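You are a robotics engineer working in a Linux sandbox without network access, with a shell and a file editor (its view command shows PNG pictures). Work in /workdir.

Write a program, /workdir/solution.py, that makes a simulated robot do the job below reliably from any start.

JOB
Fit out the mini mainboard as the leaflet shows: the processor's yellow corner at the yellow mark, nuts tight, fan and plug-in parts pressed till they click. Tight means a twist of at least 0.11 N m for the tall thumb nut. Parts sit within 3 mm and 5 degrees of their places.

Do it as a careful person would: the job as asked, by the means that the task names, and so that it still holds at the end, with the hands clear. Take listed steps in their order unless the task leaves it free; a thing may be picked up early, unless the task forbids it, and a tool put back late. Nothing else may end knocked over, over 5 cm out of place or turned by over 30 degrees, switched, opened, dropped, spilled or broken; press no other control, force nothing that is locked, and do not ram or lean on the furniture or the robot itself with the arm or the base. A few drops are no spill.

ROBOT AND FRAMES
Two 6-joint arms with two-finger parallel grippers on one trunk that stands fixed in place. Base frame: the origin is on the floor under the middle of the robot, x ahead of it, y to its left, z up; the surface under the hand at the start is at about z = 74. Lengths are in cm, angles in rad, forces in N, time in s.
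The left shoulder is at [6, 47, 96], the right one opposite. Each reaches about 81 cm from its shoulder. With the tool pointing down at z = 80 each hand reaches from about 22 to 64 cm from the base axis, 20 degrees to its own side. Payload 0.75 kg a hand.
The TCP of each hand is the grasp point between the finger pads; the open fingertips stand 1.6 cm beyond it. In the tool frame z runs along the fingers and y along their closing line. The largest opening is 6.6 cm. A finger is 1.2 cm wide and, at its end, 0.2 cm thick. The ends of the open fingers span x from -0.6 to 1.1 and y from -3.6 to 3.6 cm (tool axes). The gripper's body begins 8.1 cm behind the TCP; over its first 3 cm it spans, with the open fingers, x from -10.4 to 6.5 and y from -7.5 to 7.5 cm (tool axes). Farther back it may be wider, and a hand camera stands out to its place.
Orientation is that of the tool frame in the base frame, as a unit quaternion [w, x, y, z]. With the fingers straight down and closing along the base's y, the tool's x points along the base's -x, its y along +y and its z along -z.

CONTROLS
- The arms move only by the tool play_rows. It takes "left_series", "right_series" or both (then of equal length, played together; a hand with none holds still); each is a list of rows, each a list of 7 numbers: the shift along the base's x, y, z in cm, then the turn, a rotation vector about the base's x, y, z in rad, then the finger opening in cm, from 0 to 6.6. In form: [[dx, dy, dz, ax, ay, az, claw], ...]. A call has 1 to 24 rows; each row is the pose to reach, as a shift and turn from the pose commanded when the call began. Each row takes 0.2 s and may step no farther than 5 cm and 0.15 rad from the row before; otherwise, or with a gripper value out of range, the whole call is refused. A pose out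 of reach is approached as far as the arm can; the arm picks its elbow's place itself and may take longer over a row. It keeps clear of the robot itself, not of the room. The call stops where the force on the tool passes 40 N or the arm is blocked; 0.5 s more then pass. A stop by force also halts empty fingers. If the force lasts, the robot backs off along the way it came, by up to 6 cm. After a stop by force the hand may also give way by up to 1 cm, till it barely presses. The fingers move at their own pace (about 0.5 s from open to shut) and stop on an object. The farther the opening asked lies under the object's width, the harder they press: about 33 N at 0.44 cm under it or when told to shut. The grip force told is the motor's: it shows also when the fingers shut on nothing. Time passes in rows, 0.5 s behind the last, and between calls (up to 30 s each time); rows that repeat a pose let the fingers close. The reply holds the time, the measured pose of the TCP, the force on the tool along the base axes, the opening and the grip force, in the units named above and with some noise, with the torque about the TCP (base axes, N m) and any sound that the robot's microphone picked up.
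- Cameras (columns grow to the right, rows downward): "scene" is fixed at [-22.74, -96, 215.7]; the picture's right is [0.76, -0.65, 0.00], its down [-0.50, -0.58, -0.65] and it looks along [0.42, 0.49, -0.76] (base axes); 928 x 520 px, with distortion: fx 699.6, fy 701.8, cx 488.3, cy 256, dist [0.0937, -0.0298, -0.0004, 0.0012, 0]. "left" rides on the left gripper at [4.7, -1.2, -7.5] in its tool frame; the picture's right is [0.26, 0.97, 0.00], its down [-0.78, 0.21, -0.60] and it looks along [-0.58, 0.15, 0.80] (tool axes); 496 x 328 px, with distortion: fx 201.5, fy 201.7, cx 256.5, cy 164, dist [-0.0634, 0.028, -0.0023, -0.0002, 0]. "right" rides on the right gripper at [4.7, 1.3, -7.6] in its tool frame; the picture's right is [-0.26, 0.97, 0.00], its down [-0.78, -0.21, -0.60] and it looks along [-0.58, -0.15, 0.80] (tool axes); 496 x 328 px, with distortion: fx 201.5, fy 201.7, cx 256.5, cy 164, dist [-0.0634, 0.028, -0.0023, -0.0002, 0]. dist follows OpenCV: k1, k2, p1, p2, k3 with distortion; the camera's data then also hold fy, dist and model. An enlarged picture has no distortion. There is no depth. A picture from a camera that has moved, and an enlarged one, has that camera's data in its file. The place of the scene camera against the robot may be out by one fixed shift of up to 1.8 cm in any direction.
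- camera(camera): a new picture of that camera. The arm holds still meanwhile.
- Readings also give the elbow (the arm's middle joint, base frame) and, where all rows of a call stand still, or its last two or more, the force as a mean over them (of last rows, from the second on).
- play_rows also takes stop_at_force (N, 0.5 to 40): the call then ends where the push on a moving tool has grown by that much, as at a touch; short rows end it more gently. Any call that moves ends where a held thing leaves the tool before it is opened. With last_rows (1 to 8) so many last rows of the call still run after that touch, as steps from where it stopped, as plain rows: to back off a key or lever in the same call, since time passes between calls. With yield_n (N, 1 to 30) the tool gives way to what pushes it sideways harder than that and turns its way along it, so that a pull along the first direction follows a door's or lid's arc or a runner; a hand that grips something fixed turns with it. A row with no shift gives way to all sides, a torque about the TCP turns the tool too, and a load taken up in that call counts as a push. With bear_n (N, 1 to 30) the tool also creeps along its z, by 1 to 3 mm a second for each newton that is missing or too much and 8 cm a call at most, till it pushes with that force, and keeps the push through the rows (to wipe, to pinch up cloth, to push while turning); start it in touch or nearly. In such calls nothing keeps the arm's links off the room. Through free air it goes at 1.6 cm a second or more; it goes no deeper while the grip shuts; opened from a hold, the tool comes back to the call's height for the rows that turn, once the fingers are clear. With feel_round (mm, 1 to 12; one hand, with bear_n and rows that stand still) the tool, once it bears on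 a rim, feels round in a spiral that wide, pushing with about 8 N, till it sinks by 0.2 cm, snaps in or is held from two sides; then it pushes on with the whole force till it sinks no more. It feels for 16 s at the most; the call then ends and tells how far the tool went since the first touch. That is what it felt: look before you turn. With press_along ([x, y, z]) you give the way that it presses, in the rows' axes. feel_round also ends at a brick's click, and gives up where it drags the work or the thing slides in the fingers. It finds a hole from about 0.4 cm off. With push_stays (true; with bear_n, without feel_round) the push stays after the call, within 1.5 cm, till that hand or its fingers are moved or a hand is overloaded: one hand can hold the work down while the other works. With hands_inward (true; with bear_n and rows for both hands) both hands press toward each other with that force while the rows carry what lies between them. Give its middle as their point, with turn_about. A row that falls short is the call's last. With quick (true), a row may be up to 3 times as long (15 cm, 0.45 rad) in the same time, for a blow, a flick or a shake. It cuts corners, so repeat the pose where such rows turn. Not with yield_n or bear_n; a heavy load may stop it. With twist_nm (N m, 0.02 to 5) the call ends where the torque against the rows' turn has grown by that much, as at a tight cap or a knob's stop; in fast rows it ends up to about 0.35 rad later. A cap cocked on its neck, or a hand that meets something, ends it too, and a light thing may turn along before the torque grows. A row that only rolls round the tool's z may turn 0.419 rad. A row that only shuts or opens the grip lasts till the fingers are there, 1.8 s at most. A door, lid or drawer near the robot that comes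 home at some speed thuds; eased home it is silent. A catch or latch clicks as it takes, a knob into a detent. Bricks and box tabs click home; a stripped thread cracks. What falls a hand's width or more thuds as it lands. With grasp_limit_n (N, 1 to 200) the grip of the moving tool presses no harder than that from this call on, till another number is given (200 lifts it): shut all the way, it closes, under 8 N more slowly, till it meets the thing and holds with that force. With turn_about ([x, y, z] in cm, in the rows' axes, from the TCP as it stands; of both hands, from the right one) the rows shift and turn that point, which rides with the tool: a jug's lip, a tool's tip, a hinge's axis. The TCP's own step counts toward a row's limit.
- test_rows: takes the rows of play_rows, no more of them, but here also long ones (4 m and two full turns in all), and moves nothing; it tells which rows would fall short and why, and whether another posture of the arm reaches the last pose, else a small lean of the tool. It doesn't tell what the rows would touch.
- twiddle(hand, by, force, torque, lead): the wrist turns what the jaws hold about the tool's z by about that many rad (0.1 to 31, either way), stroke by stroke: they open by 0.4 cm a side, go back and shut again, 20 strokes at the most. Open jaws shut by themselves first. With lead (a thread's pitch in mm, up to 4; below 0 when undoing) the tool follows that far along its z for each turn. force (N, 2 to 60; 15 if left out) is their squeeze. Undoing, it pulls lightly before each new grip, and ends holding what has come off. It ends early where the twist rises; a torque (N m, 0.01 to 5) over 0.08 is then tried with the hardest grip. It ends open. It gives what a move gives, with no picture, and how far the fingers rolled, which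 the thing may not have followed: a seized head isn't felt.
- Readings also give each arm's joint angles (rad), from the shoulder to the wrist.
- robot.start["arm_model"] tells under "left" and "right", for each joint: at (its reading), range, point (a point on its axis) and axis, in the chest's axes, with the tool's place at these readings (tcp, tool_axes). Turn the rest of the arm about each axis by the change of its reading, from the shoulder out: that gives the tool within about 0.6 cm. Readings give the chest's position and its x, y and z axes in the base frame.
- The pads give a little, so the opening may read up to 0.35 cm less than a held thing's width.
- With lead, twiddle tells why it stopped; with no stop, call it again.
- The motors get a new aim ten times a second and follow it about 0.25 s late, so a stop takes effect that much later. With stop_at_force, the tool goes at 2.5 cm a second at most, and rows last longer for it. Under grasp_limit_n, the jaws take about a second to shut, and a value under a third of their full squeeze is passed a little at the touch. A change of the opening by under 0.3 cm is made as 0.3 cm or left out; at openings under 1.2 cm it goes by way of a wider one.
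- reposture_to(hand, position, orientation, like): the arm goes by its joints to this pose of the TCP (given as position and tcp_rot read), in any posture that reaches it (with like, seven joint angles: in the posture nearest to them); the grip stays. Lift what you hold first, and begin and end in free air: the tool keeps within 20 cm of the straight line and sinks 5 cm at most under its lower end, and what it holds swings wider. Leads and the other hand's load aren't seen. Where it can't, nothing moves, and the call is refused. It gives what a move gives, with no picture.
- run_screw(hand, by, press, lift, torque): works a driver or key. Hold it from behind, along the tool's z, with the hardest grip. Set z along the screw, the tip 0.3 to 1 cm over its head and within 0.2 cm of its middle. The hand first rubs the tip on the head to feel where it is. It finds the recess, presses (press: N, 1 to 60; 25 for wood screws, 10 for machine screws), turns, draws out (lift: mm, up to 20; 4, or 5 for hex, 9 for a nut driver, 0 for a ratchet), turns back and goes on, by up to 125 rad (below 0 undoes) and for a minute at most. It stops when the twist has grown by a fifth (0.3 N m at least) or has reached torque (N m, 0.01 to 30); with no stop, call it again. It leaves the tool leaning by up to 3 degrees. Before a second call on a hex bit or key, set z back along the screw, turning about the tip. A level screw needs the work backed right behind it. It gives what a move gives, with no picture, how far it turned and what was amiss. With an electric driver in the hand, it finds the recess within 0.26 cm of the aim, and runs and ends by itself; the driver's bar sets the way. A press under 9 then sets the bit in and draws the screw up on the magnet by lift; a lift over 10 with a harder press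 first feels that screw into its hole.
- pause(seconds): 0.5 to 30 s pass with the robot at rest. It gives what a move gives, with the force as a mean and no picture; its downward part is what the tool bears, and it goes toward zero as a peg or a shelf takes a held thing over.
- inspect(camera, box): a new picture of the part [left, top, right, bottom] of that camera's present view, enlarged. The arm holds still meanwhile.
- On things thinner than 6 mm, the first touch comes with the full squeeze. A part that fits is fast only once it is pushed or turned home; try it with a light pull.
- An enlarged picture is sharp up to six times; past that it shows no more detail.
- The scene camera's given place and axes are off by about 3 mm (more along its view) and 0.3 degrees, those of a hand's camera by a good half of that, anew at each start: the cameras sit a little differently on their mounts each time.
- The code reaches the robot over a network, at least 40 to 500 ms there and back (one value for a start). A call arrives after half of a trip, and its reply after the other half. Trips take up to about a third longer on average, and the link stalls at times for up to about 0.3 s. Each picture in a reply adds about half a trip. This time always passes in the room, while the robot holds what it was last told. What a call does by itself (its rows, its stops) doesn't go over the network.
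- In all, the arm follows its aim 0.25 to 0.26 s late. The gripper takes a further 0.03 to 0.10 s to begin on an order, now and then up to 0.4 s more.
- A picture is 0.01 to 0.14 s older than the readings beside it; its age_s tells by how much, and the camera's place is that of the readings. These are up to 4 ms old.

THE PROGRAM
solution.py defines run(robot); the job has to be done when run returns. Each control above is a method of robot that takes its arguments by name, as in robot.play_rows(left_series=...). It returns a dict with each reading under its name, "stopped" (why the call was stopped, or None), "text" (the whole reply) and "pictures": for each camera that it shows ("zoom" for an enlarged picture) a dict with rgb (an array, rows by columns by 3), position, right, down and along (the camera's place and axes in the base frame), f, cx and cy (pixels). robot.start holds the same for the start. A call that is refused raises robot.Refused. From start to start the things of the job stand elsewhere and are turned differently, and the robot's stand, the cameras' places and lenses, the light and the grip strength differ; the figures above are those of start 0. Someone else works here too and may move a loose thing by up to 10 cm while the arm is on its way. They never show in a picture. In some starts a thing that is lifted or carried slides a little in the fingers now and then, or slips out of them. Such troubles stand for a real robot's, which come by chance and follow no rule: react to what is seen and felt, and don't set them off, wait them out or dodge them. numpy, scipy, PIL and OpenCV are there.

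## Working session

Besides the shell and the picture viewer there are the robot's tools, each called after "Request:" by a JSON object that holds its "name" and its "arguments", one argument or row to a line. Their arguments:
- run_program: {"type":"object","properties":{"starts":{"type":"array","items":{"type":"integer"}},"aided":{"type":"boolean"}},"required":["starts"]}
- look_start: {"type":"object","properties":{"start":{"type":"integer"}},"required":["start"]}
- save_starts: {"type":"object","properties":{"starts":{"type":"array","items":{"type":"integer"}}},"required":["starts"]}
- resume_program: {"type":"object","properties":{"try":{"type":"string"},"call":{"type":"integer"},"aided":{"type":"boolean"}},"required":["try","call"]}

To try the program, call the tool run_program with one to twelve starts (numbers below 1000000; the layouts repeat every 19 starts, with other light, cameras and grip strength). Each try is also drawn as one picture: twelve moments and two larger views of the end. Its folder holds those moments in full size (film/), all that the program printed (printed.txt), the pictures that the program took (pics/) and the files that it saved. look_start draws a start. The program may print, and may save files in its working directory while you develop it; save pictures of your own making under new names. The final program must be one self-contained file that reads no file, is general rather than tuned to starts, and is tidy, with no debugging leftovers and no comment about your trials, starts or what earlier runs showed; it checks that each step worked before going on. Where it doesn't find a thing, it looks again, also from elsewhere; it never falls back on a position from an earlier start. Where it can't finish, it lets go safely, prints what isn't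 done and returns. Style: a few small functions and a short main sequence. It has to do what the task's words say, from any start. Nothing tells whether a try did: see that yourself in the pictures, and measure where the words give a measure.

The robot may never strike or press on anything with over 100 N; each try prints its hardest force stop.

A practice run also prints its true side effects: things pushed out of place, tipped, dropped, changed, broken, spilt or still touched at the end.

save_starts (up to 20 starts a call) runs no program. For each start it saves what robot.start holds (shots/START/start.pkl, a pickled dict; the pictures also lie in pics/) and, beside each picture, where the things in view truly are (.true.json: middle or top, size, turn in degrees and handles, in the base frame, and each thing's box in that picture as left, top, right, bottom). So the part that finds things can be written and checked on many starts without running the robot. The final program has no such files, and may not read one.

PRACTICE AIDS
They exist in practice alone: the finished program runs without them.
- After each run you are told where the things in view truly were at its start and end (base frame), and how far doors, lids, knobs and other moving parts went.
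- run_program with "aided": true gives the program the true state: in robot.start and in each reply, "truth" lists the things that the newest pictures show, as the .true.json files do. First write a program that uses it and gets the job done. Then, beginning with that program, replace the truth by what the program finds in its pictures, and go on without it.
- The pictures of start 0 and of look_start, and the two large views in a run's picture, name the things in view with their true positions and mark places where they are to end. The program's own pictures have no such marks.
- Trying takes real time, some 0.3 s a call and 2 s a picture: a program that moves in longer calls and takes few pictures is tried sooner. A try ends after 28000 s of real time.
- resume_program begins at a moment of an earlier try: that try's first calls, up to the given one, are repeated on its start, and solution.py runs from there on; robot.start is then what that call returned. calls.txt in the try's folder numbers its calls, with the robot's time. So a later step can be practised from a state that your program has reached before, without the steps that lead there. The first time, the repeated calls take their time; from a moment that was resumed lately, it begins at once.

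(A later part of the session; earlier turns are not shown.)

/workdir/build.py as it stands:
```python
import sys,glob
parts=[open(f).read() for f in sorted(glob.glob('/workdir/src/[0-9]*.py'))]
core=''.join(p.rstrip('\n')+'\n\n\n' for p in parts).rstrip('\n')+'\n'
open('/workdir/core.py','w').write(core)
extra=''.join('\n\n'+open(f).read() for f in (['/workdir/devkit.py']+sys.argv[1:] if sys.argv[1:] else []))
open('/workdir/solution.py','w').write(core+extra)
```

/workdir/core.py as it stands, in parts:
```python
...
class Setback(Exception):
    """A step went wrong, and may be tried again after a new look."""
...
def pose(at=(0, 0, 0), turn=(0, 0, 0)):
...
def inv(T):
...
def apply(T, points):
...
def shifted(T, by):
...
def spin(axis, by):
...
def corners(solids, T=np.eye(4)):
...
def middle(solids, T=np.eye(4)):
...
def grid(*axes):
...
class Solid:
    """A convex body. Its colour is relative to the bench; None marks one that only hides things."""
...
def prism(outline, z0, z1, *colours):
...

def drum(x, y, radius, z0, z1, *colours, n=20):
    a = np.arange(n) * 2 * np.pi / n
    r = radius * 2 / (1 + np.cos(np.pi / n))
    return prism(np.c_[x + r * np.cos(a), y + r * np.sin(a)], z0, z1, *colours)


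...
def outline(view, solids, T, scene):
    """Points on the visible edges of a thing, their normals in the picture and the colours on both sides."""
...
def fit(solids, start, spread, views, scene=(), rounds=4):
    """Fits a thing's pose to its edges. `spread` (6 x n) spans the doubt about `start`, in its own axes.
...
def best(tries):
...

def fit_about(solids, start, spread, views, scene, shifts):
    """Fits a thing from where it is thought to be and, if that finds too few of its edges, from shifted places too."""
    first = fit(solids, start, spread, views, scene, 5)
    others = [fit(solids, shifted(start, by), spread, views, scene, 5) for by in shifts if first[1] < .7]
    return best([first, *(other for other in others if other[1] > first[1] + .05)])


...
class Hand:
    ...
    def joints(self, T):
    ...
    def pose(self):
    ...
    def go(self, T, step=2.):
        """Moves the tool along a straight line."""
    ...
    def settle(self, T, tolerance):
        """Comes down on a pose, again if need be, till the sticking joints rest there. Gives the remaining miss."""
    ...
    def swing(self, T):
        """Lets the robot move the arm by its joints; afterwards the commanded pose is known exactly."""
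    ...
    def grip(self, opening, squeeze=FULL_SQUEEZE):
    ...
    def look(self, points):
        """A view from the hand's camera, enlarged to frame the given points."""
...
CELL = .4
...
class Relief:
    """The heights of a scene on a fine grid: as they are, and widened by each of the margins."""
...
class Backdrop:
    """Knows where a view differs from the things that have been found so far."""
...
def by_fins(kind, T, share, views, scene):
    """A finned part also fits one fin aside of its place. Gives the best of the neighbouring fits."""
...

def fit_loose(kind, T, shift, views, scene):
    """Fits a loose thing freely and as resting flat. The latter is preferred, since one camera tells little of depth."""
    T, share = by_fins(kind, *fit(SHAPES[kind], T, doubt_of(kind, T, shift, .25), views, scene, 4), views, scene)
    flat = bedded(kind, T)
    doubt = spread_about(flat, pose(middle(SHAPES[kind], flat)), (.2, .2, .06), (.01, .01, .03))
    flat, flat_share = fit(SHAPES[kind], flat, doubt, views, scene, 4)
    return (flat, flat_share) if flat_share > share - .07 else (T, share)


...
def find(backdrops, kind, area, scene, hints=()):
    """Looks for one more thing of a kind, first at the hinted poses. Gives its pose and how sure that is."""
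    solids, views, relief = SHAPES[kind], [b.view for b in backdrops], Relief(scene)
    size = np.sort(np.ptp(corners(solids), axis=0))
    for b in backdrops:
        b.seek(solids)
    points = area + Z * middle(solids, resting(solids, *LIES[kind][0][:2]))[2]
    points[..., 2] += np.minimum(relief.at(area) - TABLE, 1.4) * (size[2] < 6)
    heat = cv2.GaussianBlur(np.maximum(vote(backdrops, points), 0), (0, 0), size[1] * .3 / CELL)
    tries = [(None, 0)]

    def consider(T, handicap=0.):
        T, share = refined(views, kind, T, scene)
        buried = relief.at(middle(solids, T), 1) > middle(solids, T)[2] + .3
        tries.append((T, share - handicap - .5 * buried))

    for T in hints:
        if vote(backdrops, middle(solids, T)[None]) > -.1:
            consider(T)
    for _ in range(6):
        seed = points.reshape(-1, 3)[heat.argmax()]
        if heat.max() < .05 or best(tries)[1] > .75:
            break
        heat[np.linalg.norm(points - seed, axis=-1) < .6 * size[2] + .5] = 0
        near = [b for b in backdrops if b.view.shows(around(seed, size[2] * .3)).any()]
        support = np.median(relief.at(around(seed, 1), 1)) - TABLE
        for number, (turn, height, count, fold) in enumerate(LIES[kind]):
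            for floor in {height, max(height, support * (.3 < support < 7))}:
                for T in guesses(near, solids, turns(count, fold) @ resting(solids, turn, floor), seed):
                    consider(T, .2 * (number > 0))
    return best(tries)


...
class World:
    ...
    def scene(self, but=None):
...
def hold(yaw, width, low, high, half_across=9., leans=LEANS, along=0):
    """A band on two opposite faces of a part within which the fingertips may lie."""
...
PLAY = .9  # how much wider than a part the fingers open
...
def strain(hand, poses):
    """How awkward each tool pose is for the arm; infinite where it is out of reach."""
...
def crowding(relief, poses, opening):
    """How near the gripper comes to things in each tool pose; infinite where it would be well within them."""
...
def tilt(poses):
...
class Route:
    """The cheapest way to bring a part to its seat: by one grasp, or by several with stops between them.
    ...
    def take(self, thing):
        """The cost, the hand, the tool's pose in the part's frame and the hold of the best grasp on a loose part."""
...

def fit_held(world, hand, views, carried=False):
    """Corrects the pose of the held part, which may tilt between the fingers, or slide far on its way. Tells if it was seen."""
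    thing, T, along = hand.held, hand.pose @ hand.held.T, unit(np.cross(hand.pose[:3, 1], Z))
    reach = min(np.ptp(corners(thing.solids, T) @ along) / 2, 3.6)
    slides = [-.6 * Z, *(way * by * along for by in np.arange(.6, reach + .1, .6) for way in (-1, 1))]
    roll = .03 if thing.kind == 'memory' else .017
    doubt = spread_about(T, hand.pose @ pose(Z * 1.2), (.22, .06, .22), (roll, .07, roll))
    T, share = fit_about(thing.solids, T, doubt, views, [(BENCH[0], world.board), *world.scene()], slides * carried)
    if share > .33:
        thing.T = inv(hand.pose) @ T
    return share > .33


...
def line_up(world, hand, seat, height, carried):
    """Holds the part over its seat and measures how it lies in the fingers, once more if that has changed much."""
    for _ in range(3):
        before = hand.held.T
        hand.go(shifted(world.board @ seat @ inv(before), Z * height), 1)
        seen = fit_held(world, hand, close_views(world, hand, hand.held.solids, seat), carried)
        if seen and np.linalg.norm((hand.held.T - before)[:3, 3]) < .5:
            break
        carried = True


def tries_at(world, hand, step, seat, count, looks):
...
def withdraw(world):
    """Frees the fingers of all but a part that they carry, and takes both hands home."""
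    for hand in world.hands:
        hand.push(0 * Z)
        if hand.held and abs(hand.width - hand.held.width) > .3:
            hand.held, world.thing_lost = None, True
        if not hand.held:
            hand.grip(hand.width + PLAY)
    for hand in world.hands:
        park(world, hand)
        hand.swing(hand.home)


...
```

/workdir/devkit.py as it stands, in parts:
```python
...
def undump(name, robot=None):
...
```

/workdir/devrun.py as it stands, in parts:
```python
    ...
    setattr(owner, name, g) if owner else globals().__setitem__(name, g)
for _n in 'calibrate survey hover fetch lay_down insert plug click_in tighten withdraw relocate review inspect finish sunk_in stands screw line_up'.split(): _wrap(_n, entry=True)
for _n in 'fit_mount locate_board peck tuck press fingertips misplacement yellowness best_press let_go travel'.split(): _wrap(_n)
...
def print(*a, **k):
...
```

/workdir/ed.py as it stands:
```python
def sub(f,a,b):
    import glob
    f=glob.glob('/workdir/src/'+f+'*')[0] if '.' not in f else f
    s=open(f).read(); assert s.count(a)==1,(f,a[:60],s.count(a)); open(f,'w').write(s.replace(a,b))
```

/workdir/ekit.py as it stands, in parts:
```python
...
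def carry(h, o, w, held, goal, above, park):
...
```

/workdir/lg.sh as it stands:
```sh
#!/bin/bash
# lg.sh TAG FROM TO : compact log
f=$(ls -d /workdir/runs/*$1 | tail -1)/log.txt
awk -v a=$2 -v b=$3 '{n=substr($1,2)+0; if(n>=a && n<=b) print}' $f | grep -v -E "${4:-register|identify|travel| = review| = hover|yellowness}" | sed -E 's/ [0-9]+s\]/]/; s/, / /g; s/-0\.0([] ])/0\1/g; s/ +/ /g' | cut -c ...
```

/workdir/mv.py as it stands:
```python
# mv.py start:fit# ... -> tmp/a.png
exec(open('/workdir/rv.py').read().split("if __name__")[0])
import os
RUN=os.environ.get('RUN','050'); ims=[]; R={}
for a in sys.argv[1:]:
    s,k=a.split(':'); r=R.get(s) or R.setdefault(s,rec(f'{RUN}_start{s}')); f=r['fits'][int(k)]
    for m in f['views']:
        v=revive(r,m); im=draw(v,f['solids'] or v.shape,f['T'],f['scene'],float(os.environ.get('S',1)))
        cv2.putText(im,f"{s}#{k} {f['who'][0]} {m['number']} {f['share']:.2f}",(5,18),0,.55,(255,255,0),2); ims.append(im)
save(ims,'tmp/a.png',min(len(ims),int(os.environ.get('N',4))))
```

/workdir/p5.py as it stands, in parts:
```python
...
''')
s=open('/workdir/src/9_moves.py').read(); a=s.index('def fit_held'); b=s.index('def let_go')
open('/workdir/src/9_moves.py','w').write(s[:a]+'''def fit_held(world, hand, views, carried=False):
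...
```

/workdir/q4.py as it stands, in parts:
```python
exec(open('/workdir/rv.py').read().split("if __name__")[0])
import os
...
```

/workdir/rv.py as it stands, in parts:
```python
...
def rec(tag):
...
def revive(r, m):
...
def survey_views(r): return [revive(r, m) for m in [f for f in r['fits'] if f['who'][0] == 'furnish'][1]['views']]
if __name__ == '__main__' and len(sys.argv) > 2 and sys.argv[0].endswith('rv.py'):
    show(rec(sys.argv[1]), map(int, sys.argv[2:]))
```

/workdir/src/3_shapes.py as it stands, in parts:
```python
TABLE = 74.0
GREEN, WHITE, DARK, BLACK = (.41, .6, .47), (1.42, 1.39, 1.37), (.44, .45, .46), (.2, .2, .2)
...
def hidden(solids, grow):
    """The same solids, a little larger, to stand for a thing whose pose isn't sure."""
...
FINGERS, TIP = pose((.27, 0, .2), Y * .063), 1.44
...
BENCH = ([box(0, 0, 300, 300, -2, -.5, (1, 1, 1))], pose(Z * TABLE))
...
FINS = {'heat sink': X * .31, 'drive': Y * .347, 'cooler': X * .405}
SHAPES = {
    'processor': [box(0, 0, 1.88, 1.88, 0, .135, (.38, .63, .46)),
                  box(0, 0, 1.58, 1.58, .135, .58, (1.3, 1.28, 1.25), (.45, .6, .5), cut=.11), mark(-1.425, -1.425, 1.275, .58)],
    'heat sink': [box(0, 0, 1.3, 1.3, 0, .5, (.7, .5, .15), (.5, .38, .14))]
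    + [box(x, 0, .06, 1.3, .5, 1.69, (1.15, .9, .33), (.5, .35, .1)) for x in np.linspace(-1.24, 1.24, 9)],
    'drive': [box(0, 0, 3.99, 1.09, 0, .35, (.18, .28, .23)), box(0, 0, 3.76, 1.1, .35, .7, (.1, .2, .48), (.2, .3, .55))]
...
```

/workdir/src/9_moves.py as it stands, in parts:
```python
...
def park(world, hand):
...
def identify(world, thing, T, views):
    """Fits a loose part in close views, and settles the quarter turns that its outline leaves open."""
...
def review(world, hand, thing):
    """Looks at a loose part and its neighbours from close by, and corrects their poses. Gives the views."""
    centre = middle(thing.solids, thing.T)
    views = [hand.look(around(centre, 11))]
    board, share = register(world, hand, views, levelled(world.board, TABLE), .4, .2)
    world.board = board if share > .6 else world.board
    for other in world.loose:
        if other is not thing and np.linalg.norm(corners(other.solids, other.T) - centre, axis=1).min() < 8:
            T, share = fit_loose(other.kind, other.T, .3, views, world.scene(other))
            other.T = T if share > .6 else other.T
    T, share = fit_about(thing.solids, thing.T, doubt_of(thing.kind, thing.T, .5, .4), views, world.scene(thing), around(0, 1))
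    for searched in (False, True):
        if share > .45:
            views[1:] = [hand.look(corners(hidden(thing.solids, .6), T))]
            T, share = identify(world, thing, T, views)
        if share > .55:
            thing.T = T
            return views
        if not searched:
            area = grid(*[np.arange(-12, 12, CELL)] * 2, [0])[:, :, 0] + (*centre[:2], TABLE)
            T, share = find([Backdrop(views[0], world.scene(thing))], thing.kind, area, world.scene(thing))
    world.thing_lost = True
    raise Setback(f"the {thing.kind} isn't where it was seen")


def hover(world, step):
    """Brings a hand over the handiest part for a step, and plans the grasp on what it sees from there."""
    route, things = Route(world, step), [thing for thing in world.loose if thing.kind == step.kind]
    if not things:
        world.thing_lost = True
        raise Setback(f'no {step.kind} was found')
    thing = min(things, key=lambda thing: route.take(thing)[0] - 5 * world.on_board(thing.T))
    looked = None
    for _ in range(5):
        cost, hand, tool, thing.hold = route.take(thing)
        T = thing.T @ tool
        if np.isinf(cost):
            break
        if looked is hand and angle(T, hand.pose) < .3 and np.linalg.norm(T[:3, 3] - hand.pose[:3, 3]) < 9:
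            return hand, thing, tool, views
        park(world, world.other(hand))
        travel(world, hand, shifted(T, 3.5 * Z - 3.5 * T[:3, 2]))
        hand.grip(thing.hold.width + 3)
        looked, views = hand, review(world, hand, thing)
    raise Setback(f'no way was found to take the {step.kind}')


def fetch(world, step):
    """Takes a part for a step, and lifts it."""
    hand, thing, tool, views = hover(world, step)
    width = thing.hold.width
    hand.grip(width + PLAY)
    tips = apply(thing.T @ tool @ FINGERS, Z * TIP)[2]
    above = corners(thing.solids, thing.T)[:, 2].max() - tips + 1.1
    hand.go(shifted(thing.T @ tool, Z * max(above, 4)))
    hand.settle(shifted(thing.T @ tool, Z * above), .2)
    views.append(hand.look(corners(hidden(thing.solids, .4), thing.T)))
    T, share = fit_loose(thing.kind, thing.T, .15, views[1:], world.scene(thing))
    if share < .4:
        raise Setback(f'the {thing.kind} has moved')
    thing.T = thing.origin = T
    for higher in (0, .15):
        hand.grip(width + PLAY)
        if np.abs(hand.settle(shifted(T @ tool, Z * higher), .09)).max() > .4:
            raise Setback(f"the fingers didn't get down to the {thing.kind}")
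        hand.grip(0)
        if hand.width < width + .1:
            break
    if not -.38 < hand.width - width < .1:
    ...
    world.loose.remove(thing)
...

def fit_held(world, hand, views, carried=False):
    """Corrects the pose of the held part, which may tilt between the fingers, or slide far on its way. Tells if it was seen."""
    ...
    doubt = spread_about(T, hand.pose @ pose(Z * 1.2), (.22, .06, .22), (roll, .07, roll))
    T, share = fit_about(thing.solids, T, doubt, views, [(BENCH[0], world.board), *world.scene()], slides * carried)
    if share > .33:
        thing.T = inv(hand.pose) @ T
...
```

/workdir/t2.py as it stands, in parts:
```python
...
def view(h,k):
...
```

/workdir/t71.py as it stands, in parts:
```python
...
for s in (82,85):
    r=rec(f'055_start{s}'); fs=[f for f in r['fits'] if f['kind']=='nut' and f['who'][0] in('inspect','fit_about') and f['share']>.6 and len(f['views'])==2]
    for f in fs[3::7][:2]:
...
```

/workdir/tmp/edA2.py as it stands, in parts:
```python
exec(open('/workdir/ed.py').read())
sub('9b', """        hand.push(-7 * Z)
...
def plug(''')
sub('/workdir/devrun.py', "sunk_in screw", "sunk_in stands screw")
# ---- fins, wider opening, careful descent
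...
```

```bash
cd /workdir; cat > t43.py <<'EOF'
exec(open('/workdir/rv.py').read().split("if __name__")[0])
for s in sys.argv[1:]:
    r=rec(f'055_start{s}'); out=[]
    for k,f in enumerate(r['fits']):
        if f['kind'] in FINS and f['share']>.3 and (f['who'][:2] in (['fit_loose','fetch'],['fit_about','fit_held']) or f['who'][0]=='inspect'):
            if f['who'][0]=='fit_loose' and k and r['fits'][k-1]['who']==f['who']: continue
            views=[revive(r,m) for m in f['views']]; kind=f['kind']
            alt=[fit(SHAPES[kind], f['T']@pose(w*FINS[kind]), np.repeat([.07,.015],3), views, f['scene'],3) for w in (-1,1)]
            T,sh=best(alt); d=np.linalg.norm((T-f['T'])[:3,3])
            out.append(f"{k}{kind[0]}{f['who'][1][4] if f['who'][0]!='inspect' else 'I'} {f['share']*100:.0f}/{sh*100:.0f}"+(f'*{d:.2f}' if sh>f['share']-.03 else ''))
    print(s,' '.join(out),flush=True)
EOF
echo 76 78 79 80 81 82 83 84 85 86 87 89 | xargs -n 3 -P 2 python3 t43.py
```

```text
76 76hh 83/73 83hh 64/57 84hh 64/57 85hh 52/57*0.31 86hh 57/56*0.31 87hh 45/52*0.32 88hh 38/46*0.24 92hh 78/62 96hI 85/70 102hI 86/71 107dh 86/66 114dh 62/46 115dh 62/46 116dh 62/46 117dh 47/47*0.39 118dh 42/32 119dh 35/36*0.22 120dh 34/28 121dh 33/24 122dh 34/28 123dh 31/24 124dh 33/24 125dh 33/26 126dh 33/25 131dh 66/50 135dI 82/65 141dI 82/65 272ch 69/38 279ch 64/50 280ch 64/54 281ch 45/47*0.45 282ch 64/52 283ch 36/38*0.35 284ch 43/47*0.42 285ch 32/35*0.55 286ch 36/40*0.50 288ch 33/34*0.41 296cI 63/36
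80 72hh 86/66 79hh 61/53 80hh 61/53 81hh 61/53 82hh 62/56 83hh 45/51*0.31 84hh 45/53*0.31 88hh 74/59 92hI 86/70 98hI 85/70 103dh 80/58 110dh 64/50 111dh 65/50 112dh 65/50 113dh 62/49 114dh 50/40 115dh 44/37 116dh 41/35 117dh 38/32 118dh 39/32 119dh 34/30 120dh 35/31 121dh 31/27 123dh 32/30*0.37 127dh 75/56 131dI 85/66 137dI 83/66 272ch 68/39 279ch 69/50 280ch 69/65 281ch 69/50 282ch 69/49 283ch 34/32*0.45 284ch 43/39 285ch 31/32*0.40 286ch 36/37*0.36 288ch 39/40*0.41 290ch 38/38*0.36 292ch 36/41*0.36 296cI 66/41
78 81hh 74/67 88hh 63/47 89hh 62/47 90hh 62/47 91hh 44/48*0.31 93hh 39/44*0.31 97hh 65/53 101hI 84/73 107hI 89/73 114dh 85/73 121dh 70/58 125dh 76/60 129dI 70/52 135dI 84/66 306ch 67/50 313ch 63/42 314ch 63/42 315ch 63/43 316ch 63/43 318ch 39/38*0.41 320ch 39/38*0.38 322ch 39/37*0.38 324ch 36/35*0.39 326ch 33/33*0.41 330cI 63/39
81 65hh 84/73 72hh 61/57 73hh 62/54 74hh 62/57 75hh 62/57 76hh 45/51*0.46 77hh 33/35*0.32 81hh 68/52 85hI 87/70 91hI 86/70 98dh 91/73 105dh 70/59 106dh 69/59 107dh 69/59 108dh 50/41 109dh 48/41 110dh 47/39 111dh 46/39 112dh 43/37 113dh 46/39 114dh 44/37 115dh 43/35 116dh 43/35 117dh 45/38 118dh 34/30 122dh 72/57 126dI 79/63 132dI 78/62 269ch 65/29 276ch 66/36 277ch 66/37 278ch 66/37 279ch 66/37 280ch 37/39*0.47 281ch 34/35*0.31 282ch 40/43*0.50 283ch 31/34*0.38 288ch 32/33*0.36 289ch 33/30*0.40 293cI 65/36
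79 71hh 88/72 78hh 75/65 82hh 87/71 86hI 92/76 92hI 94/75 99dh 84/65 106dh 72/56 110dh 82/64 114dI 87/68 120dI 85/73 231ch 61/43 238ch 65/42 239ch 65/40 240ch 65/41 241ch 39/64*0.39 242ch 38/36*0.34 243ch 38/36*0.46 244ch 38/43*0.59 245ch 35/35*0.36 246ch 32/29*0.38 247ch 31/34*0.56 249ch 31/31*0.39 250ch 32/31*0.40 255cI 65/39
82 73hh 73/67 80hh 36/27 81hh 36/28 89hh 51/46 93hI 78/66 99hI 80/66 104dh 86/69 111dh 70/57 115dh 72/55 119dI 71/55 125dI 81/64 254ch 65/33 261ch 66/44 262ch 66/43 263ch 66/43 264ch 66/43 265ch 32/32*0.46 266ch 38/37*0.48 268ch 35/36*0.33 270ch 31/32*0.38 272ch 31/32*0.40 278cI 65/63*0.08
83 68hh 84/72 75hh 47/34 76hh 46/36 77hh 47/35 78hh 47/34 80hh 31/36*0.33 84hh 49/48*0.11 88hI 80/68 94hI 82/67 99dh 81/61 106dh 73/55 110dh 78/60 114dI 84/64 120dI 78/64 239ch 65/32 246ch 60/39 247ch 60/40 248ch 60/41 249ch 60/40 250ch 33/35*0.38 251ch 31/31*0.42 263cI 63/37
86 68hh 84/67 75hh 75/64 79hh 86/71 83hI 94/77 89hI 93/75 94dh 91/72 247ch 69/63 254ch 71/49 260ch 73/60 264ch 72/53 268cI 65/51
87 76hh 64/67*0.31 144dh 76/62 151dh 63/48 152dh 63/48 153dh 45/37 154dh 62/48 155dh 44/37 156dh 39/32 157dh 45/35 158dh 36/30 159dh 43/36 160dh 32/28 161dh 41/34 162dh 32/26 163dh 42/36 168dh 70/51 172dI 84/64 178dI 83/66
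84 81hh 89/73 88hh 49/43 89hh 50/43 90hh 43/49*0.31 91hh 36/42*0.31 92hh 35/39*0.31 97hh 61/49 101hI 79/62 107hI 85/69 112dh 72/64 119dh 74/57 123dh 74/57 127dI 77/60 133dI 81/62 259ch 60/36 266ch 59/40 267ch 47/34 268ch 59/40 269ch 59/39 271ch 32/32*0.42 273ch 31/34*0.40 275ch 31/33*0.43 277ch 31/31*0.40 283cI 59/35
85 70hh 73/62 77hh 59/52 78hh 59/52 79hh 59/51 80hh 60/52 81hh 40/45*0.31 86hh 65/56 90hI 85/69 96hI 91/76 103dh 86/69 110dh 72/58 114dh 77/60 118dI 75/58 124dI 82/65 253ch 65/41 260ch 66/43 261ch 66/43 262ch 66/42 263ch 66/41 265ch 38/33 267ch 39/39*0.41 269ch 37/36*0.41 271ch 38/36*0.42 277cI 63/40
89 80hh 53/43 98hh 91/75 105hh 64/57 106hh 64/57 107hh 58/64*0.31 108hh 64/57 109hh 43/49*0.32 110hh 39/47*0.31 114hh 79/65 118hI 83/67 124hI 78/66 129dh 83/65 136dh 66/49 137dh 66/48 138dh 66/48 139dh 66/48 140dh 47/39 141dh 37/31 142dh 40/33 143dh 38/31 144dh 38/32 145dh 31/28*0.33 146dh 32/26 147dh 32/29 148dh 30/26 154dh 73/55 159dh 74/55 163dI 85/65 169dI 80/64 298ch 64/41 305ch 66/49 306ch 66/49 307ch 66/47 308ch 66/48 309ch 41/42*0.32 310ch 35/35*0.48 311ch 33/35*0.39 312ch 31/36*0.30 313ch 36/37*0.39 315ch 31/29*0.30 317ch 31/30*0.34 322cI 64/38
```

```bash
cd /workdir; cat > t44.py <<'EOF'
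exec(open('/workdir/rv.py').read().split("if __name__")[0])
def nut(rt,rb=.985,rs=.54):
    return [drum(0, 0, rs, 0, 2.1, (.27, .27, .29), BLACK), Solid(np.vstack([drum(0,0,rb,2.1,3).corners[:20], drum(0,0,rt,2.1,3.3).corners[20:]]), (.33, .34, .38), BLACK)]
cases=[]
for s in (76,78,79,80,81,82,84,85,86,89):
    r=rec(f'055_start{s}'); last=None
    for k,f in enumerate(r['fits']):
        if f['kind']=='nut' and f['who'][:2]==['fit_about','fit_held'] and f['n']!=last and len(f['views'])==2:
            last=f['n']; cases.append((s,k,f,[revive(r,m) for m in f['views']]))
print(len(cases))
for rt,rb in (.985,.985),(.95,.985),(.93,.985),(.95,.95):
    S=nut(rt,rb); rows=[]
    for s,k,f,v in cases:
        T2,s2=fit(S,f['start'],f['spread'],v,f['scene'],5); T1,s1=fit(S,f['start'],f['spread'],v[:1],f['scene'],5)
        n=len(outline(v[1],S,T2,f['scene'])[0])
        rows.append((n,(T1-T2)[2,3],(T2-f['start'])[2,3],(T1-f['start'])[2,3],s2,s1))
    R=np.array(rows); g=R[:,0]>25
    print(rt,rb,'good',g.sum(),'own-both',np.median(R[g,1]).round(2),R[g,1].std().round(2),'both-start',np.median(R[g,2]).round(2),'own-start',np.median(R[:,3]).round(2),R[:,3].std().round(2),'share',R[:,4].mean().round(3),R[:,5].mean().round(3),flush=True)
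print([int(x) for x in R[:,0]])
EOF
python3 t44.py
```

```text
58
0.985 0.985 good 50 own-both -0.22 0.11 both-start 0.01 own-start -0.19 0.14 share 0.832 0.854
0.95 0.985 good 50 own-both -0.05 0.05 both-start 0.02 own-start -0.02 0.11 share 0.873 0.902
0.93 0.985 good 50 own-both 0.04 0.05 both-start 0.01 own-start 0.07 0.11 share 0.886 0.905
0.95 0.95 good 50 own-both -0.03 0.06 both-start 0.02 own-start 0.0 0.11 share 0.834 0.847
[48, 31, 30, 29, 49, 45, 44, 45, 25, 28, 28, 41, 39, 17, 57, 77, 83, 38, 16, 72, 52, 13, 23, 72, 54, 67, 45, 50, 69, 31, 38, 37, 38, 36, 41, 70, 46, 42, 35, 30, 54, 27, 39, 31, 101, 47, 61, 0, 51, 25, 25, 37, 37, 49, 37, 70, 57, 72]
```

```bash
cd /workdir; cat > tmp/edB.py <<'EOF'
exec(open('/workdir/ed.py').read())
sub('1_', '''def drum(x, y, radius, z0, z1, *colours, n=20):
    a = np.arange(n) * 2 * np.pi / n
    r = radius * 2 / (1 + np.cos(np.pi / n))
    return prism(np.c_[x + r * np.cos(a), y + r * np.sin(a)], z0, z1, *colours)
''', '''def drum(x, y, radius, z0, z1, *colours, n=20, taper=0):
    ring = spin(Z, np.arange(n) * 2 * np.pi / n) @ X * 2 / (1 + np.cos(np.pi / n))
    return Solid(np.vstack([ring * radius + (x, y, z0), ring * (radius - taper) + (x, y, z1)]), *colours)
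''')
sub('3_', "(.33, .34, .38), BLACK)]", "(.33, .34, .38), BLACK, taper=.045)]")
sub('9_', '''    T, share = fit_about(thing.solids, T, doubt, views, [(BENCH[0], world.board), *world.scene()], slides * carried)
''', '''    scene = [(BENCH[0], world.board), *world.scene()]
    T, share = by_fins(thing.kind, *fit_about(thing.solids, T, doubt, views, scene, slides * carried), views, scene)
''')
s=open('src/9_moves.py').read()
a=s.index('def fetch('); b=s.index('def fit_held(')
s=s[:a]+'''def straddle(hand, T, depth):
    """Lowers the open fingers to pose T, `depth` below a part's top. The first bit tells gently whether they land on it."""
    if depth > .7:
        hand.go(shifted(T, Z * (depth - .55)), .5)
    if (hand.pose - T)[2, 3] > depth - .2 > .5 or np.abs(hand.settle(T, .09)).max() > .4:
        raise Setback("the fingers didn't get down")


def fetch(world, step):
    """Takes a part for a step, and lifts it."""
    hand, thing, tool, views = hover(world, step)
    width, relief = thing.hold.width, Relief(world.scene(thing))
    opening = min(width + PLAY + np.array([0, .4, .8]), key=lambda wide: crowding(relief, (thing.T @ tool)[None], wide) - wide / 20)
    hand.grip(opening)
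    depth = corners(thing.solids, thing.T)[:, 2].max() - apply(thing.T @ tool @ FINGERS, Z * TIP)[2]
    hand.go(shifted(thing.T @ tool, Z * max(depth + 1.1, 4)))
    hand.settle(shifted(thing.T @ tool, Z * (depth + 1.1)), .2)
    views.append(hand.look(corners(hidden(thing.solids, .4), thing.T)))
    T, share = fit_loose(thing.kind, thing.T, .15, views[1:], world.scene(thing))
    if share < .4:
        raise Setback(f'the {thing.kind} has moved')
    thing.T = thing.origin = T
    for higher in (0, .15):
        hand.grip(opening)
        straddle(hand, shifted(T @ tool, Z * higher), 0 if higher else depth)
        hand.grip(0)
        if hand.width < width + .1:
            break
    if not -.38 < hand.width - width < .1:
        raise Setback(f"the {thing.kind} wasn't gripped as planned")
    world.loose.remove(thing)
    in_tool = inv(hand.pose) @ T
    hand.held, thing.T, thing.width = thing, shifted(in_tool, -Y * apply(in_tool, middle(thing.solids))[1]), hand.width
    hand.go(shifted(hand.pose, Z * 4), .8)
    return hand


'''+s[b:]
open('src/9_moves.py','w').write(s)
sub('/workdir/devrun.py', "sunk_in stands screw", "sunk_in stands straddle screw")
EOF
python3 tmp/edB.py; python3 build.py; export RUN=055; grep -n -E "======|!!|\*\*" runs/055_start87/log.txt | cut -c1-150 | sed -n 1,40p
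```

```text
1:[0 0s] ====== prepare cpu 1 04:48:27
32:[58 84s] ====== fit_part processor cpu 30 04:51:22
133:[177 226s] ====== fit_part heat sink cpu 89 04:58:09
162:[197 257s]  !! fetch Setback the heat sink wasn't gripped as planned
184:[207 277s]    !! review Setback the heat sink isn't where it was seen
232:[271 353s]    !! review Setback the heat sink isn't where it was seen
280:[335 440s]    !! review Setback the heat sink isn't where it was seen
289:[342 452s] ====== fit_part drive cpu 159 05:03:52
391:[447 575s]  ** heard: snap
402:[454 578s] ====== fit_part radio cpu 200 05:07:13
470:[514 665s]  ** heard: snap
481:[521 669s] ====== fit_part spacer cpu 209 05:09:09
500:[534 691s]  !! fetch Setback the spacer wasn't gripped as planned
555:[573 743s] ====== fit_part spacer cpu 219 05:10:30
601:[608 788s] ====== fit_part spacer cpu 225 05:11:29
654:[649 842s] ====== fit_part spacer cpu 233 05:12:45
795:[794 1008s]  !! insert Setback the spacer didn't go in
919:[931 1158s]  !! insert Setback the spacer didn't go in
928:[939 1174s]  ** heard: thud | stopped in row 6 (left hand): the held thing left the tool; the commanded pose is now the measured one
929:[939 1174s]  !! travel Setback the left arm was stopped: stopped in row 6 (left hand): the held thing left the tool; the commanded pose is now the
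931:[940 1175s]  ** heard: thud, thud
965:[1000 1220s]   !! hover Setback no spacer was found
973:[1006 1255s] ====== fit_part memory cpu 312 05:23:04
1054:[1104 1348s]   !! inspect Setback the memory doesn't sit on its seat
1075:[1116 1369s]    !! review Setback the memory isn't where it was seen
1249:[1321 1600s]  !! insert Setback the memory didn't go in
1377:[1464 1762s]  !! insert Setback the memory didn't go in
1394:[1479 1789s] ====== fit_part memory cpu 387 05:38:37
1457:[1534 1849s]  ** heard: snap
1469:[1542 1854s] ====== g cpu 393 05:40:08
```

```bash
cd /workdir; ./lg.sh 055_start87 521 540 "register|travel| = review| = hover" | head -22; echo ...;  ./lg.sh 055_start87 649 720 "register|travel| = review| = hover|settle|line_up" | head -50; python3 tr.py 055_start87 "spacer" 40 0 649 700 | head -20
```

```text
[521] fit#209 inspect radio [519 520] share 0.91 moved [0.01 0.0 -0.02] [0.5 0.0 0.1]
[521] misplacement () <43.80 3.40 75.53 y-87 t0> <43.81 3.40 75.51 y-87 t1> -> (0.012 0.032)
[521] = inspect -0.019
[521] ====== fit_part spacer cpu 209 05:09:09
[521] fetch spacer
[521] hover spacer
[524] grip right 4.23 -> 4.28 0.0
[524] review right spacer
[525] fit#211 fit_about spacer [525] share 1.00 moved [0 -0.03 -0.09] [0.0 0.0 0.0]
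[526] fit#212 fit_loose spacer [525 526] share 0.96 moved [0.02 -0.05 0.14] [0.0 0.0 0.2]
[526] fit#213 fit_loose spacer [525 526] share 0.97 moved [0 0.0 0.01] [0 0.0 0.0]
[527] grip right 2.13 -> 2.16 0.0
[529] settle right <27.19 1.46 78.00 y-60 t13> 0.200 -> [-0.052 0.014 0.046]
[530] fit#214 fit_loose spacer [526 530] share 0.55 moved [0.01 -0.03 0.06] [0.0 0.0 0.2]
[530] fit#215 fit_loose spacer [526 530] share 0.56 moved [-0.01 0.03 0.02] [0 0.0 0.0]
[533] settle right <27.19 1.46 76.09 y-60 t13> 0.090 -> [0.021 -0.074 0.068]
[534] grip right 0 -> 0.0 25.6
[534] !! fetch Setback the spacer wasn't gripped as planned
[534] withdraw 
[535] push [0.0 0.0 0.0] moved [0.08 -0.07 0.06] read [-0.9 0.4 0.3] HEARD
[536] grip left 4.9 -> 4.9 0.1
[537] push [0.0 0.0 0.0] moved [0.07 0.09 0.03] read [1.9 1.4 -1.3] 
...
[649] fit#274 inspect spacer [647 648] share 0.99 moved [-0.04 0.05 -0.04] [0.1 0 0]
[649] misplacement () <40.55 -5.52 75.36 y-87 t0> <40.50 -5.47 75.37 y-87 t0> -> (0.063 0.014)
[649] = inspect 0.013
[649] = insert 0.013
[649] ====== fit_part spacer cpu 233 05:12:45
[649] fetch spacer
[649] hover spacer
[653] grip left 4.23 -> 4.21 0.0
[653] review left spacer
[654] fit#276 fit_about spacer [654] share 0.60 moved [-0.35 -0.01 -0.06] [-1.7 0.0 0.0]
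[654] fit#277 fit_about spacer [654] share 0.60 moved [-1.34 0.04 -0.03] [-1.4 0.0 0.0]
[654] fit#278 fit_about spacer [654] share 0.57 moved [-0.35 -0.74 0.12] [-1.4 0.0 0.0]
[654] fit#279 fit_about spacer [654] share 0.57 moved [0.62 -0.06 -0.1] [0.1 0.0 0]
[654] fit#280 fit_about spacer [654] share 0.59 moved [-0.38 0.68 -0.29] [0.5 0.1 0]
[655] fit#281 fit_loose spacer [654 655] share 0.54 moved [0.0 0.01 0.0] [0 0.1 0]
[655] fit#282 fit_loose spacer [654 655] share 0.57 moved [0.0 0.04 -0.01] [0 0.1 0]
[656] grip left 2.13 -> 2.12 0.0
[659] fit#283 fit_loose spacer [655 659] share 0.42 moved [-0.01 -0.06 -0.05] [-3.7 0.1 0]
[659] fit#284 fit_loose spacer [655 659] share 0.41 moved [0 0.04 -0.03] [-0.1 0.1 0.0]
[663] grip left 0 -> 1.08 31.9
[664] = fetch left
[664] put left False -> (True <39.98 2.04 76.86 y-102 t0>)
[664] insert left spacer <39.98 2.04 76.86 y-102 t0>
[674] fit#290 fit_about spacer [672 673] share 0.22 moved [-0.06 -0.39 -0.11] [0.0 2.2 0.0]
[674] fit#291 fit_about spacer [672 673] share 0.27 moved [0.01 -0.17 0.28] [0.0 0.2 0.1]
[674] fit#292 fit_about spacer [672 673] share 0.26 moved [0.0 0.01 0.03] [0.1 2.2 0]
[674] fit#293 fit_about spacer [672 673] share 0.23 moved [-0.14 -0.82 -0.26] [0.0 0.6 0.1]
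[679] fit#297 fit_about spacer [677 678] share 0.33 moved [-0.02 -0.41 -0.08] [0.1 2.7 0.1]
[679] fit#298 fit_about spacer [677 678] share 0.24 moved [-0.04 -0.31 0.4] [0 0.6 0.1]
[679] fit#299 fit_about spacer [677 678] share 0.25 moved [0.0 0.02 0.03] [0.1 2.2 0]
[679] fit#300 fit_about spacer [677 678] share 0.29 moved [-0.11 -0.75 -0.31] [0.0 0.4 0.1]
[684] fit#304 fit_about spacer [682 683] share 0.25 moved [-0.07 -0.36 -0.14] [0.0 1.6 0.0]
[684] fit#305 fit_about spacer [682 683] share 0.26 moved [0.01 -0.17 0.28] [0.0 0.1 0.1]
[684] fit#306 fit_about spacer [682 683] share 0.27 moved [0.0 0.01 0.02] [0.1 1.5 0]
[684] fit#307 fit_about spacer [682 683] share 0.27 moved [-0.12 -0.76 -0.31] [0.0 0.3 0.1]
[686] peck left <40.10 1.87 75.37 y-102 t0> 0.070 -> [0.298 -0.293 2.793]
[691] peck left <40.11 1.88 75.37 y-102 t0> 0.051 -> [0.603 -0.207 2.48]
[698] peck left <40.09 1.87 75.37 y-102 t0> 0.074 -> [0.286 -0.321 2.805]
[703] fit#313 fit_about spacer [701 702] share 0.23 moved [-0.05 -0.41 -0.08] [0.1 2.7 0.1]
[708] fit#317 fit_about spacer [706 707] share 0.28 moved [-0.04 -0.44 -0.05] [0.1 2.8 0.1]
[708] fit#318 fit_about spacer [706 707] share 0.23 moved [-0.02 -0.26 0.35] [0 0.2 0.1]
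[708] fit#319 fit_about spacer [706 707] share 0.25 moved [0 0.02 0.02] [0.1 1.9 0]
[708] fit#320 fit_about spacer [706 707] share 0.22 moved [-0.14 -0.84 -0.24] [0 1.1 0.1]
[713] fit#324 fit_about spacer [711 712] share 0.24 moved [-0.08 -0.38 -0.12] [0.0 2.0 0.0]
[713] fit#325 fit_about spacer [711 712] share 0.25 moved [-0.03 -0.25 0.35] [0 0.1 0.1]
[713] fit#326 fit_about spacer [711 712] share 0.27 moved [0.0 0.02 0.02] [0.1 1.7 0]
[713] fit#327 fit_about spacer [711 712] share 0.26 moved [-0.11 -0.76 -0.31] [0.0 0.2 0.1]
[717] peck left <40.06 1.82 75.34 y-102 t0> 0.066 -> [0.297 -0.305 2.805]
649 [48.2, -5.5, 76.0] [75.4, 76.6] y -95.0 t 0
```

```bash
cd /workdir; RUN=055 S=.8 python3 mv.py 87:213 87:215 87:284 87:292; sed -n 1,30p tr.py
```

```text
# tr.py RUN_start name x y [from to]: truth history (base frame) of the thing that starts nearest to x y
import sys
A=sys.argv[1:]; sys.argv=['x']
exec(open('/workdir/mt.py').read().split("if __name__=='__main__' and")[0])
r=rec(A[0]); p=np.array([float(A[2]),float(A[3])]); last=None; a,b=(int(A[4]),int(A[5])) if len(A)>4 else (0,1e9); n=0
for l in r['log']:
    m=[t for t in l[3].get('truth') or [] if A[1] in t['name'] and 'rest' not in t['name']]
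    if not m: continue
    m=min(m,key=lambda t:np.linalg.norm(np.array(t['centre'][:2])-p))
    if np.linalg.norm(np.array(m['centre'][:2])-p)>float(os.environ.get('JUMP',60)): continue
    p=np.array(m['centre'][:2]); s=np.r_[m['centre'],m['tilt']/15]
    if a<=l[0]<=b and (last is None or np.abs(s-last).max()>float(os.environ.get('D',.25))):
        side=next((k[:-7] for k in l[2] if k.endswith('_series')),None)
        print(l[0],m['centre'],m['foot_top_z'],'y',m['yaw'],'t',m['tilt'],*([side[0],l[3][side+'_position'],l[3][side+'_width']] if side else [])); last=s; n+=1
        if n>int(os.environ.get('N',25)): break
```

View /workdir/tmp/a.png

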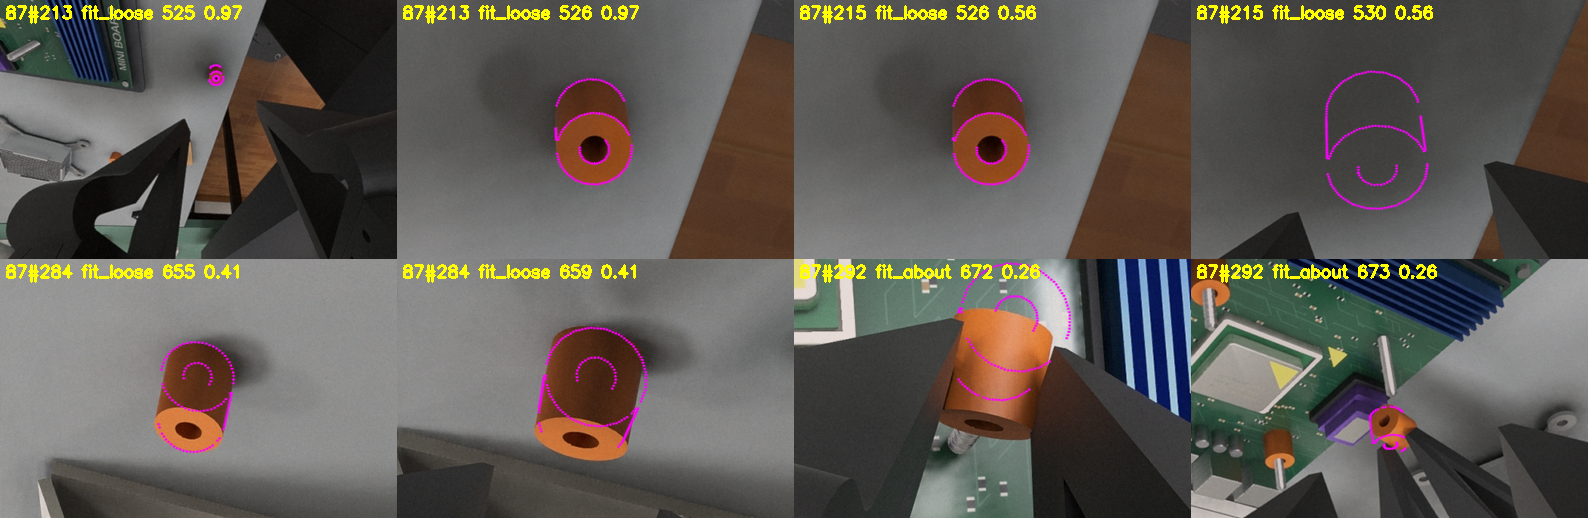

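```bash
cd /workdir; cat > tmp/edD.py <<'EOF'
exec(open('/workdir/ed.py').read())
s=open('src/9_moves.py').read()
a=s.index("    for searched in (False, True):"); b=s.index('def hover(')
s=s[:a]+'''    tries = [(None, 0)]
    for searched in (False, True):
        if share > .45:
            views[1:] = [hand.look(corners(hidden(thing.solids, .6), T))]
            T, share = identify(world, thing, T, views)
            tries.append(((T, views[1]), share))
        if searched or share > .75:
            break
        area = grid(*[np.arange(-12, 12, CELL)] * 2, [0])[:, :, 0] + (*centre[:2], TABLE)
        T, share = find([Backdrop(view, world.scene(thing)) for view in views], thing.kind, area, world.scene(thing))
    if best(tries)[1] < .55:
        world.thing_lost = True
        raise Setback(f"the {thing.kind} isn't where it was seen")
    thing.T, view = best(tries)[0]
    return view


'''+s[b:]
open('src/9_moves.py','w').write(s)
sub('9_', "and corrects their poses. Gives the views.", "and corrects their poses. Gives the closest view.")
sub('9_', "            return hand, thing, tool, views\n", "            return hand, thing, tool, view\n")
sub('9_', "looked, views = hand, review(world, hand, thing)", "looked, view = hand, review(world, hand, thing)")
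sub('9_', "    hand, thing, tool, views = hover(world, step)", "    hand, thing, tool, view = hover(world, step)")
sub('9_', """    views.append(hand.look(corners(hidden(thing.solids, .4), thing.T)))
    T, share = fit_loose(thing.kind, thing.T, .15, views[1:], world.scene(thing))
    if share < .4:
""", """    views = [view, hand.look(corners(hidden(thing.solids, .4), thing.T))]
    T, share = fit_loose(thing.kind, thing.T, .15, views, world.scene(thing))
    if min(share, fit(thing.solids, T, np.full(6, .001), views[1:], world.scene(thing), 1)[1] + .1) < .4:
""")
sub('9b', """        if seen and np.linalg.norm((hand.held.T - before)[:3, 3]) < .5:
            break
        carried = True
""", """        if seen and np.linalg.norm((hand.held.T - before)[:3, 3]) < .5:
            return
        carried = True
    raise Setback(f"it isn't clear how the {hand.held.kind} lies in the fingers")
""")
sub('9c', '''    """Frees the fingers of all but a part that they carry, and takes both hands home."""''', '''    """Frees the fingers of all but a part that they carry. That is lifted, and an empty hand goes home."""''')
sub('9c', '''    for hand in world.hands:
        park(world, hand)
        hand.swing(hand.home)
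''', '''    for hand in world.hands:
        if hand.held and not world.board_lost:
            hand.go(shifted(hand.pose, Z * 4), .8)
        else:
            park(world, hand)
            hand.swing(hand.home)
''')
EOF
python3 tmp/edD.py; python3 build.py; grep -n -E "======|!!|\*\*" runs/055_start83/log.txt | cut -c1-150 | sed -n 14,40p; ls runs/055_start83/ck*
```

```text
623:[524 866s] ====== fit_part nut cpu 155 05:09:52
761:[659 1157s] ====== fit_part nut cpu 173 05:17:01
890:[783 1466s] ====== fit_part nut cpu 190 05:22:47
1027:[935 1812s] ====== fit_part nut cpu 208 05:29:45
1046:[945 1842s]   !! hover Setback no way was found to take the nut
1055:[952 1857s]   !! hover Setback no way was found to take the nut
1063:[958 1867s]   !! hover Setback no way was found to take the nut
1071:[963 1875s]   !! hover Setback no way was found to take the nut
1079:[968 1883s] ====== fit_part fan cpu 213 05:30:47
1140:[1021 1963s]  ** heard: snap
1151:[1028 1968s] ====== fit_part memory cpu 220 05:32:58
1234:[1081 2064s]  ** heard: snap
1246:[1089 2072s] ====== fit_part memory cpu 229 05:35:17
1314:[1152 2187s]  ** heard: snap
1326:[1160 2193s] ====== g cpu 235 05:38:28
runs/055_start83/ck0.pkl
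runs/055_start83/ck1028.pkl
runs/055_start83/ck1089.pkl
runs/055_start83/ck1160.pkl
runs/055_start83/ck150.pkl
runs/055_start83/ck207.pkl
runs/055_start83/ck268.pkl
runs/055_start83/ck330.pkl
runs/055_start83/ck368.pkl
runs/055_start83/ck409.pkl
runs/055_start83/ck442.pkl
runs/055_start83/ck485.pkl
runs/055_start83/ck524.pkl
runs/055_start83/ck58.pkl
runs/055_start83/ck659.pkl
runs/055_start83/ck783.pkl
runs/055_start83/ck935.pkl
runs/055_start83/ck968.pkl
```

```bash
cd /workdir; ./lg.sh 055_start83 935 946 "register|fit_about" | cut -c1-140; cat > t45.py <<'EOF'
exec(open('/workdir/rv.py').read().split("if __name__")[0])
w=undump('runs/055_start83/ck935.pkl'); w.setbacks=0
step=w.due[0]; t=[t for t in w.loose if t.kind=='nut'][0]; print(t.T.round(2), w.table[:3,3], [(x.kind,x.T[:2,3].round()) for x in w.loose]); print(w.fixed[2][1][:3,3])
r=Route(w,step); print(r.take(t)[0])
for T in (t.T, [f for f in rec('055_start83')['fits'] if f['kind']=='nut' and f['n']<=945][-1]['T']):
  for (poses,hd) in r.grasps:
    tools=(T@r.twins[:,None]@poses).reshape(-1,4,4); ok=(tilt(tools)<1)&(np.abs(tools[:,2,1])<.4)
    rel=Relief(w.scene(t)); h=w.hands[1]
    st=strain(h,tools[ok]); cr=crowding(rel,tools[ok],hd.width+PLAY); q=h.joints(tools[ok])
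    k=np.argsort(q[:,1])[:4]; print(hd.width, ok.sum(), np.isfinite(st).sum(), np.isfinite(cr).sum(), np.isfinite(st+cr).sum(), [(q[i].round(2).tolist(),round(tilt(tools[ok][i]),2),round(st[i],2),round(cr[i],2)) for i in k[:3]])
EOF
python3 t45.py; ls runs/055_start83/film | head -3
```

```text
[935] fit#407 inspect nut [933 934] share 0.74 moved [0.01 0.01 0.03] [-0.8 0.5 0]
[935] misplacement () <28.39 2.93 76.72 y-0 t0> <28.39 2.92 76.74 y-0 t1> -> (0.015 0.043)
[935] = inspect 0.026
[935] = screw (0.260 0.026)
[935] ====== fit_part nut cpu 208 05:29:45
[935] fetch nut
[935] hover nut
[936] travel left <27.00 38.00 102.00 y180 t11> -> None
[938] travel right <66.94 -23.46 81.64 y95 t43> -> None
[939] grip right 4.97 -> 4.95 0.0
[939] review right nut
[941] fit#410 fit_loose nut [940 941] share 0.88 moved [-0.03 -0.04 0.11] [0.1 0.5 0.3]
[941] fit#411 fit_loose nut [940 941] share 0.77 moved [-0.06 -0.16 -0.06] [0.1 -0.5 0.0]
[941] = review ()
[943] travel right <66.88 -22.82 81.77 y-85 t42> -> None
[943] review right nut
[945] fit#414 fit_loose nut [944 945] share 0.82 moved [-0.01 -0.02 0.04] [0.2 -1.3 -0.7]
[945] fit#415 fit_loose nut [944 945] share 0.74 moved [-0.22 -0.6 -0.1] [0.5 -0.1 0.0]
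[945] = review ()
[945] !! hover Setback no way was found to take the nut
[945] withdraw 
[946] push [0.0 0.0 0.0] moved [0.06 0.03 -0.05] read [-0.3 -0.1 1.0] 
[[ -0.01   0.99  -0.13  68.57]
 [ -0.    -0.13  -0.99 -17.61]
 [ -1.    -0.01   0.    74.97]
 [  0.     0.     0.     1.  ]] [24.75  6.75 74.  ] [('memory', array([ 36., -14.])), ('memory', array([36., -9.])), ('peg rack', array([ 51., -15.])), ('memory rack', array([ 36., -11.])), ('fan', array([50., 48.])), ('stand', array([33., 21.])), ('nut', array([ 69., -18.]))]
[55.04 10.64 74.  ]
5.197582839790227
1.97 144 8 24 8 [([0.28, 1.18, 0.72, 0.56, 0.85, 1.64], np.float64(0.61), np.float64(0.83), np.float64(1.92)), ([0.28, 1.18, 0.72, 0.56, 0.85, 1.64], np.float64(0.61), np.float64(0.83), np.float64(1.92)), ([0.25, 1.18, 0.75, 0.76, 0.84, -1.66], np.float64(0.73), np.float64(0.84), np.float64(1.92))]
3.3 16 3 2 0 [([0.57, 1.1, 0.98, -1.02, 0.59, 1.46], np.float64(0.84), np.float64(0.46), np.float64(inf)), ([0.59, 1.11, 1.08, -1.4, 0.58, -1.29], np.float64(0.98), np.float64(0.52), np.float64(inf)), ([0.55, 1.12, 0.89, -0.73, 0.66, -1.95], np.float64(0.72), np.float64(0.52), np.float64(inf))]
1.97 144 10 24 10 [([0.27, 1.16, 0.76, 0.57, 0.82, 1.62], np.float64(0.62), np.float64(0.75), np.float64(2.65)), ([0.27, 1.16, 0.76, 0.57, 0.82, 1.62], np.float64(0.62), np.float64(0.75), np.float64(2.65)), ([0.29, 1.17, 0.72, 0.51, 0.84, -1.46], np.float64(0.59), np.float64(0.78), np.float64(2.65))]
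3.3 16 4 5 3 [([0.56, 1.1, 1.0, -1.06, 0.58, 1.51], np.float64(0.86), np.float64(0.43), np.float64(1.0)), ([0.59, 1.1, 1.1, -1.44, 0.58, -1.24], np.float64(0.99), np.float64(0.51), np.float64(inf)), ([0.55, 1.11, 0.92, -0.77, 0.64, -1.91], np.float64(0.73), np.float64(0.48), np.float64(1.0))]
00_0s.png
01_53s.png
02_113s.png
```

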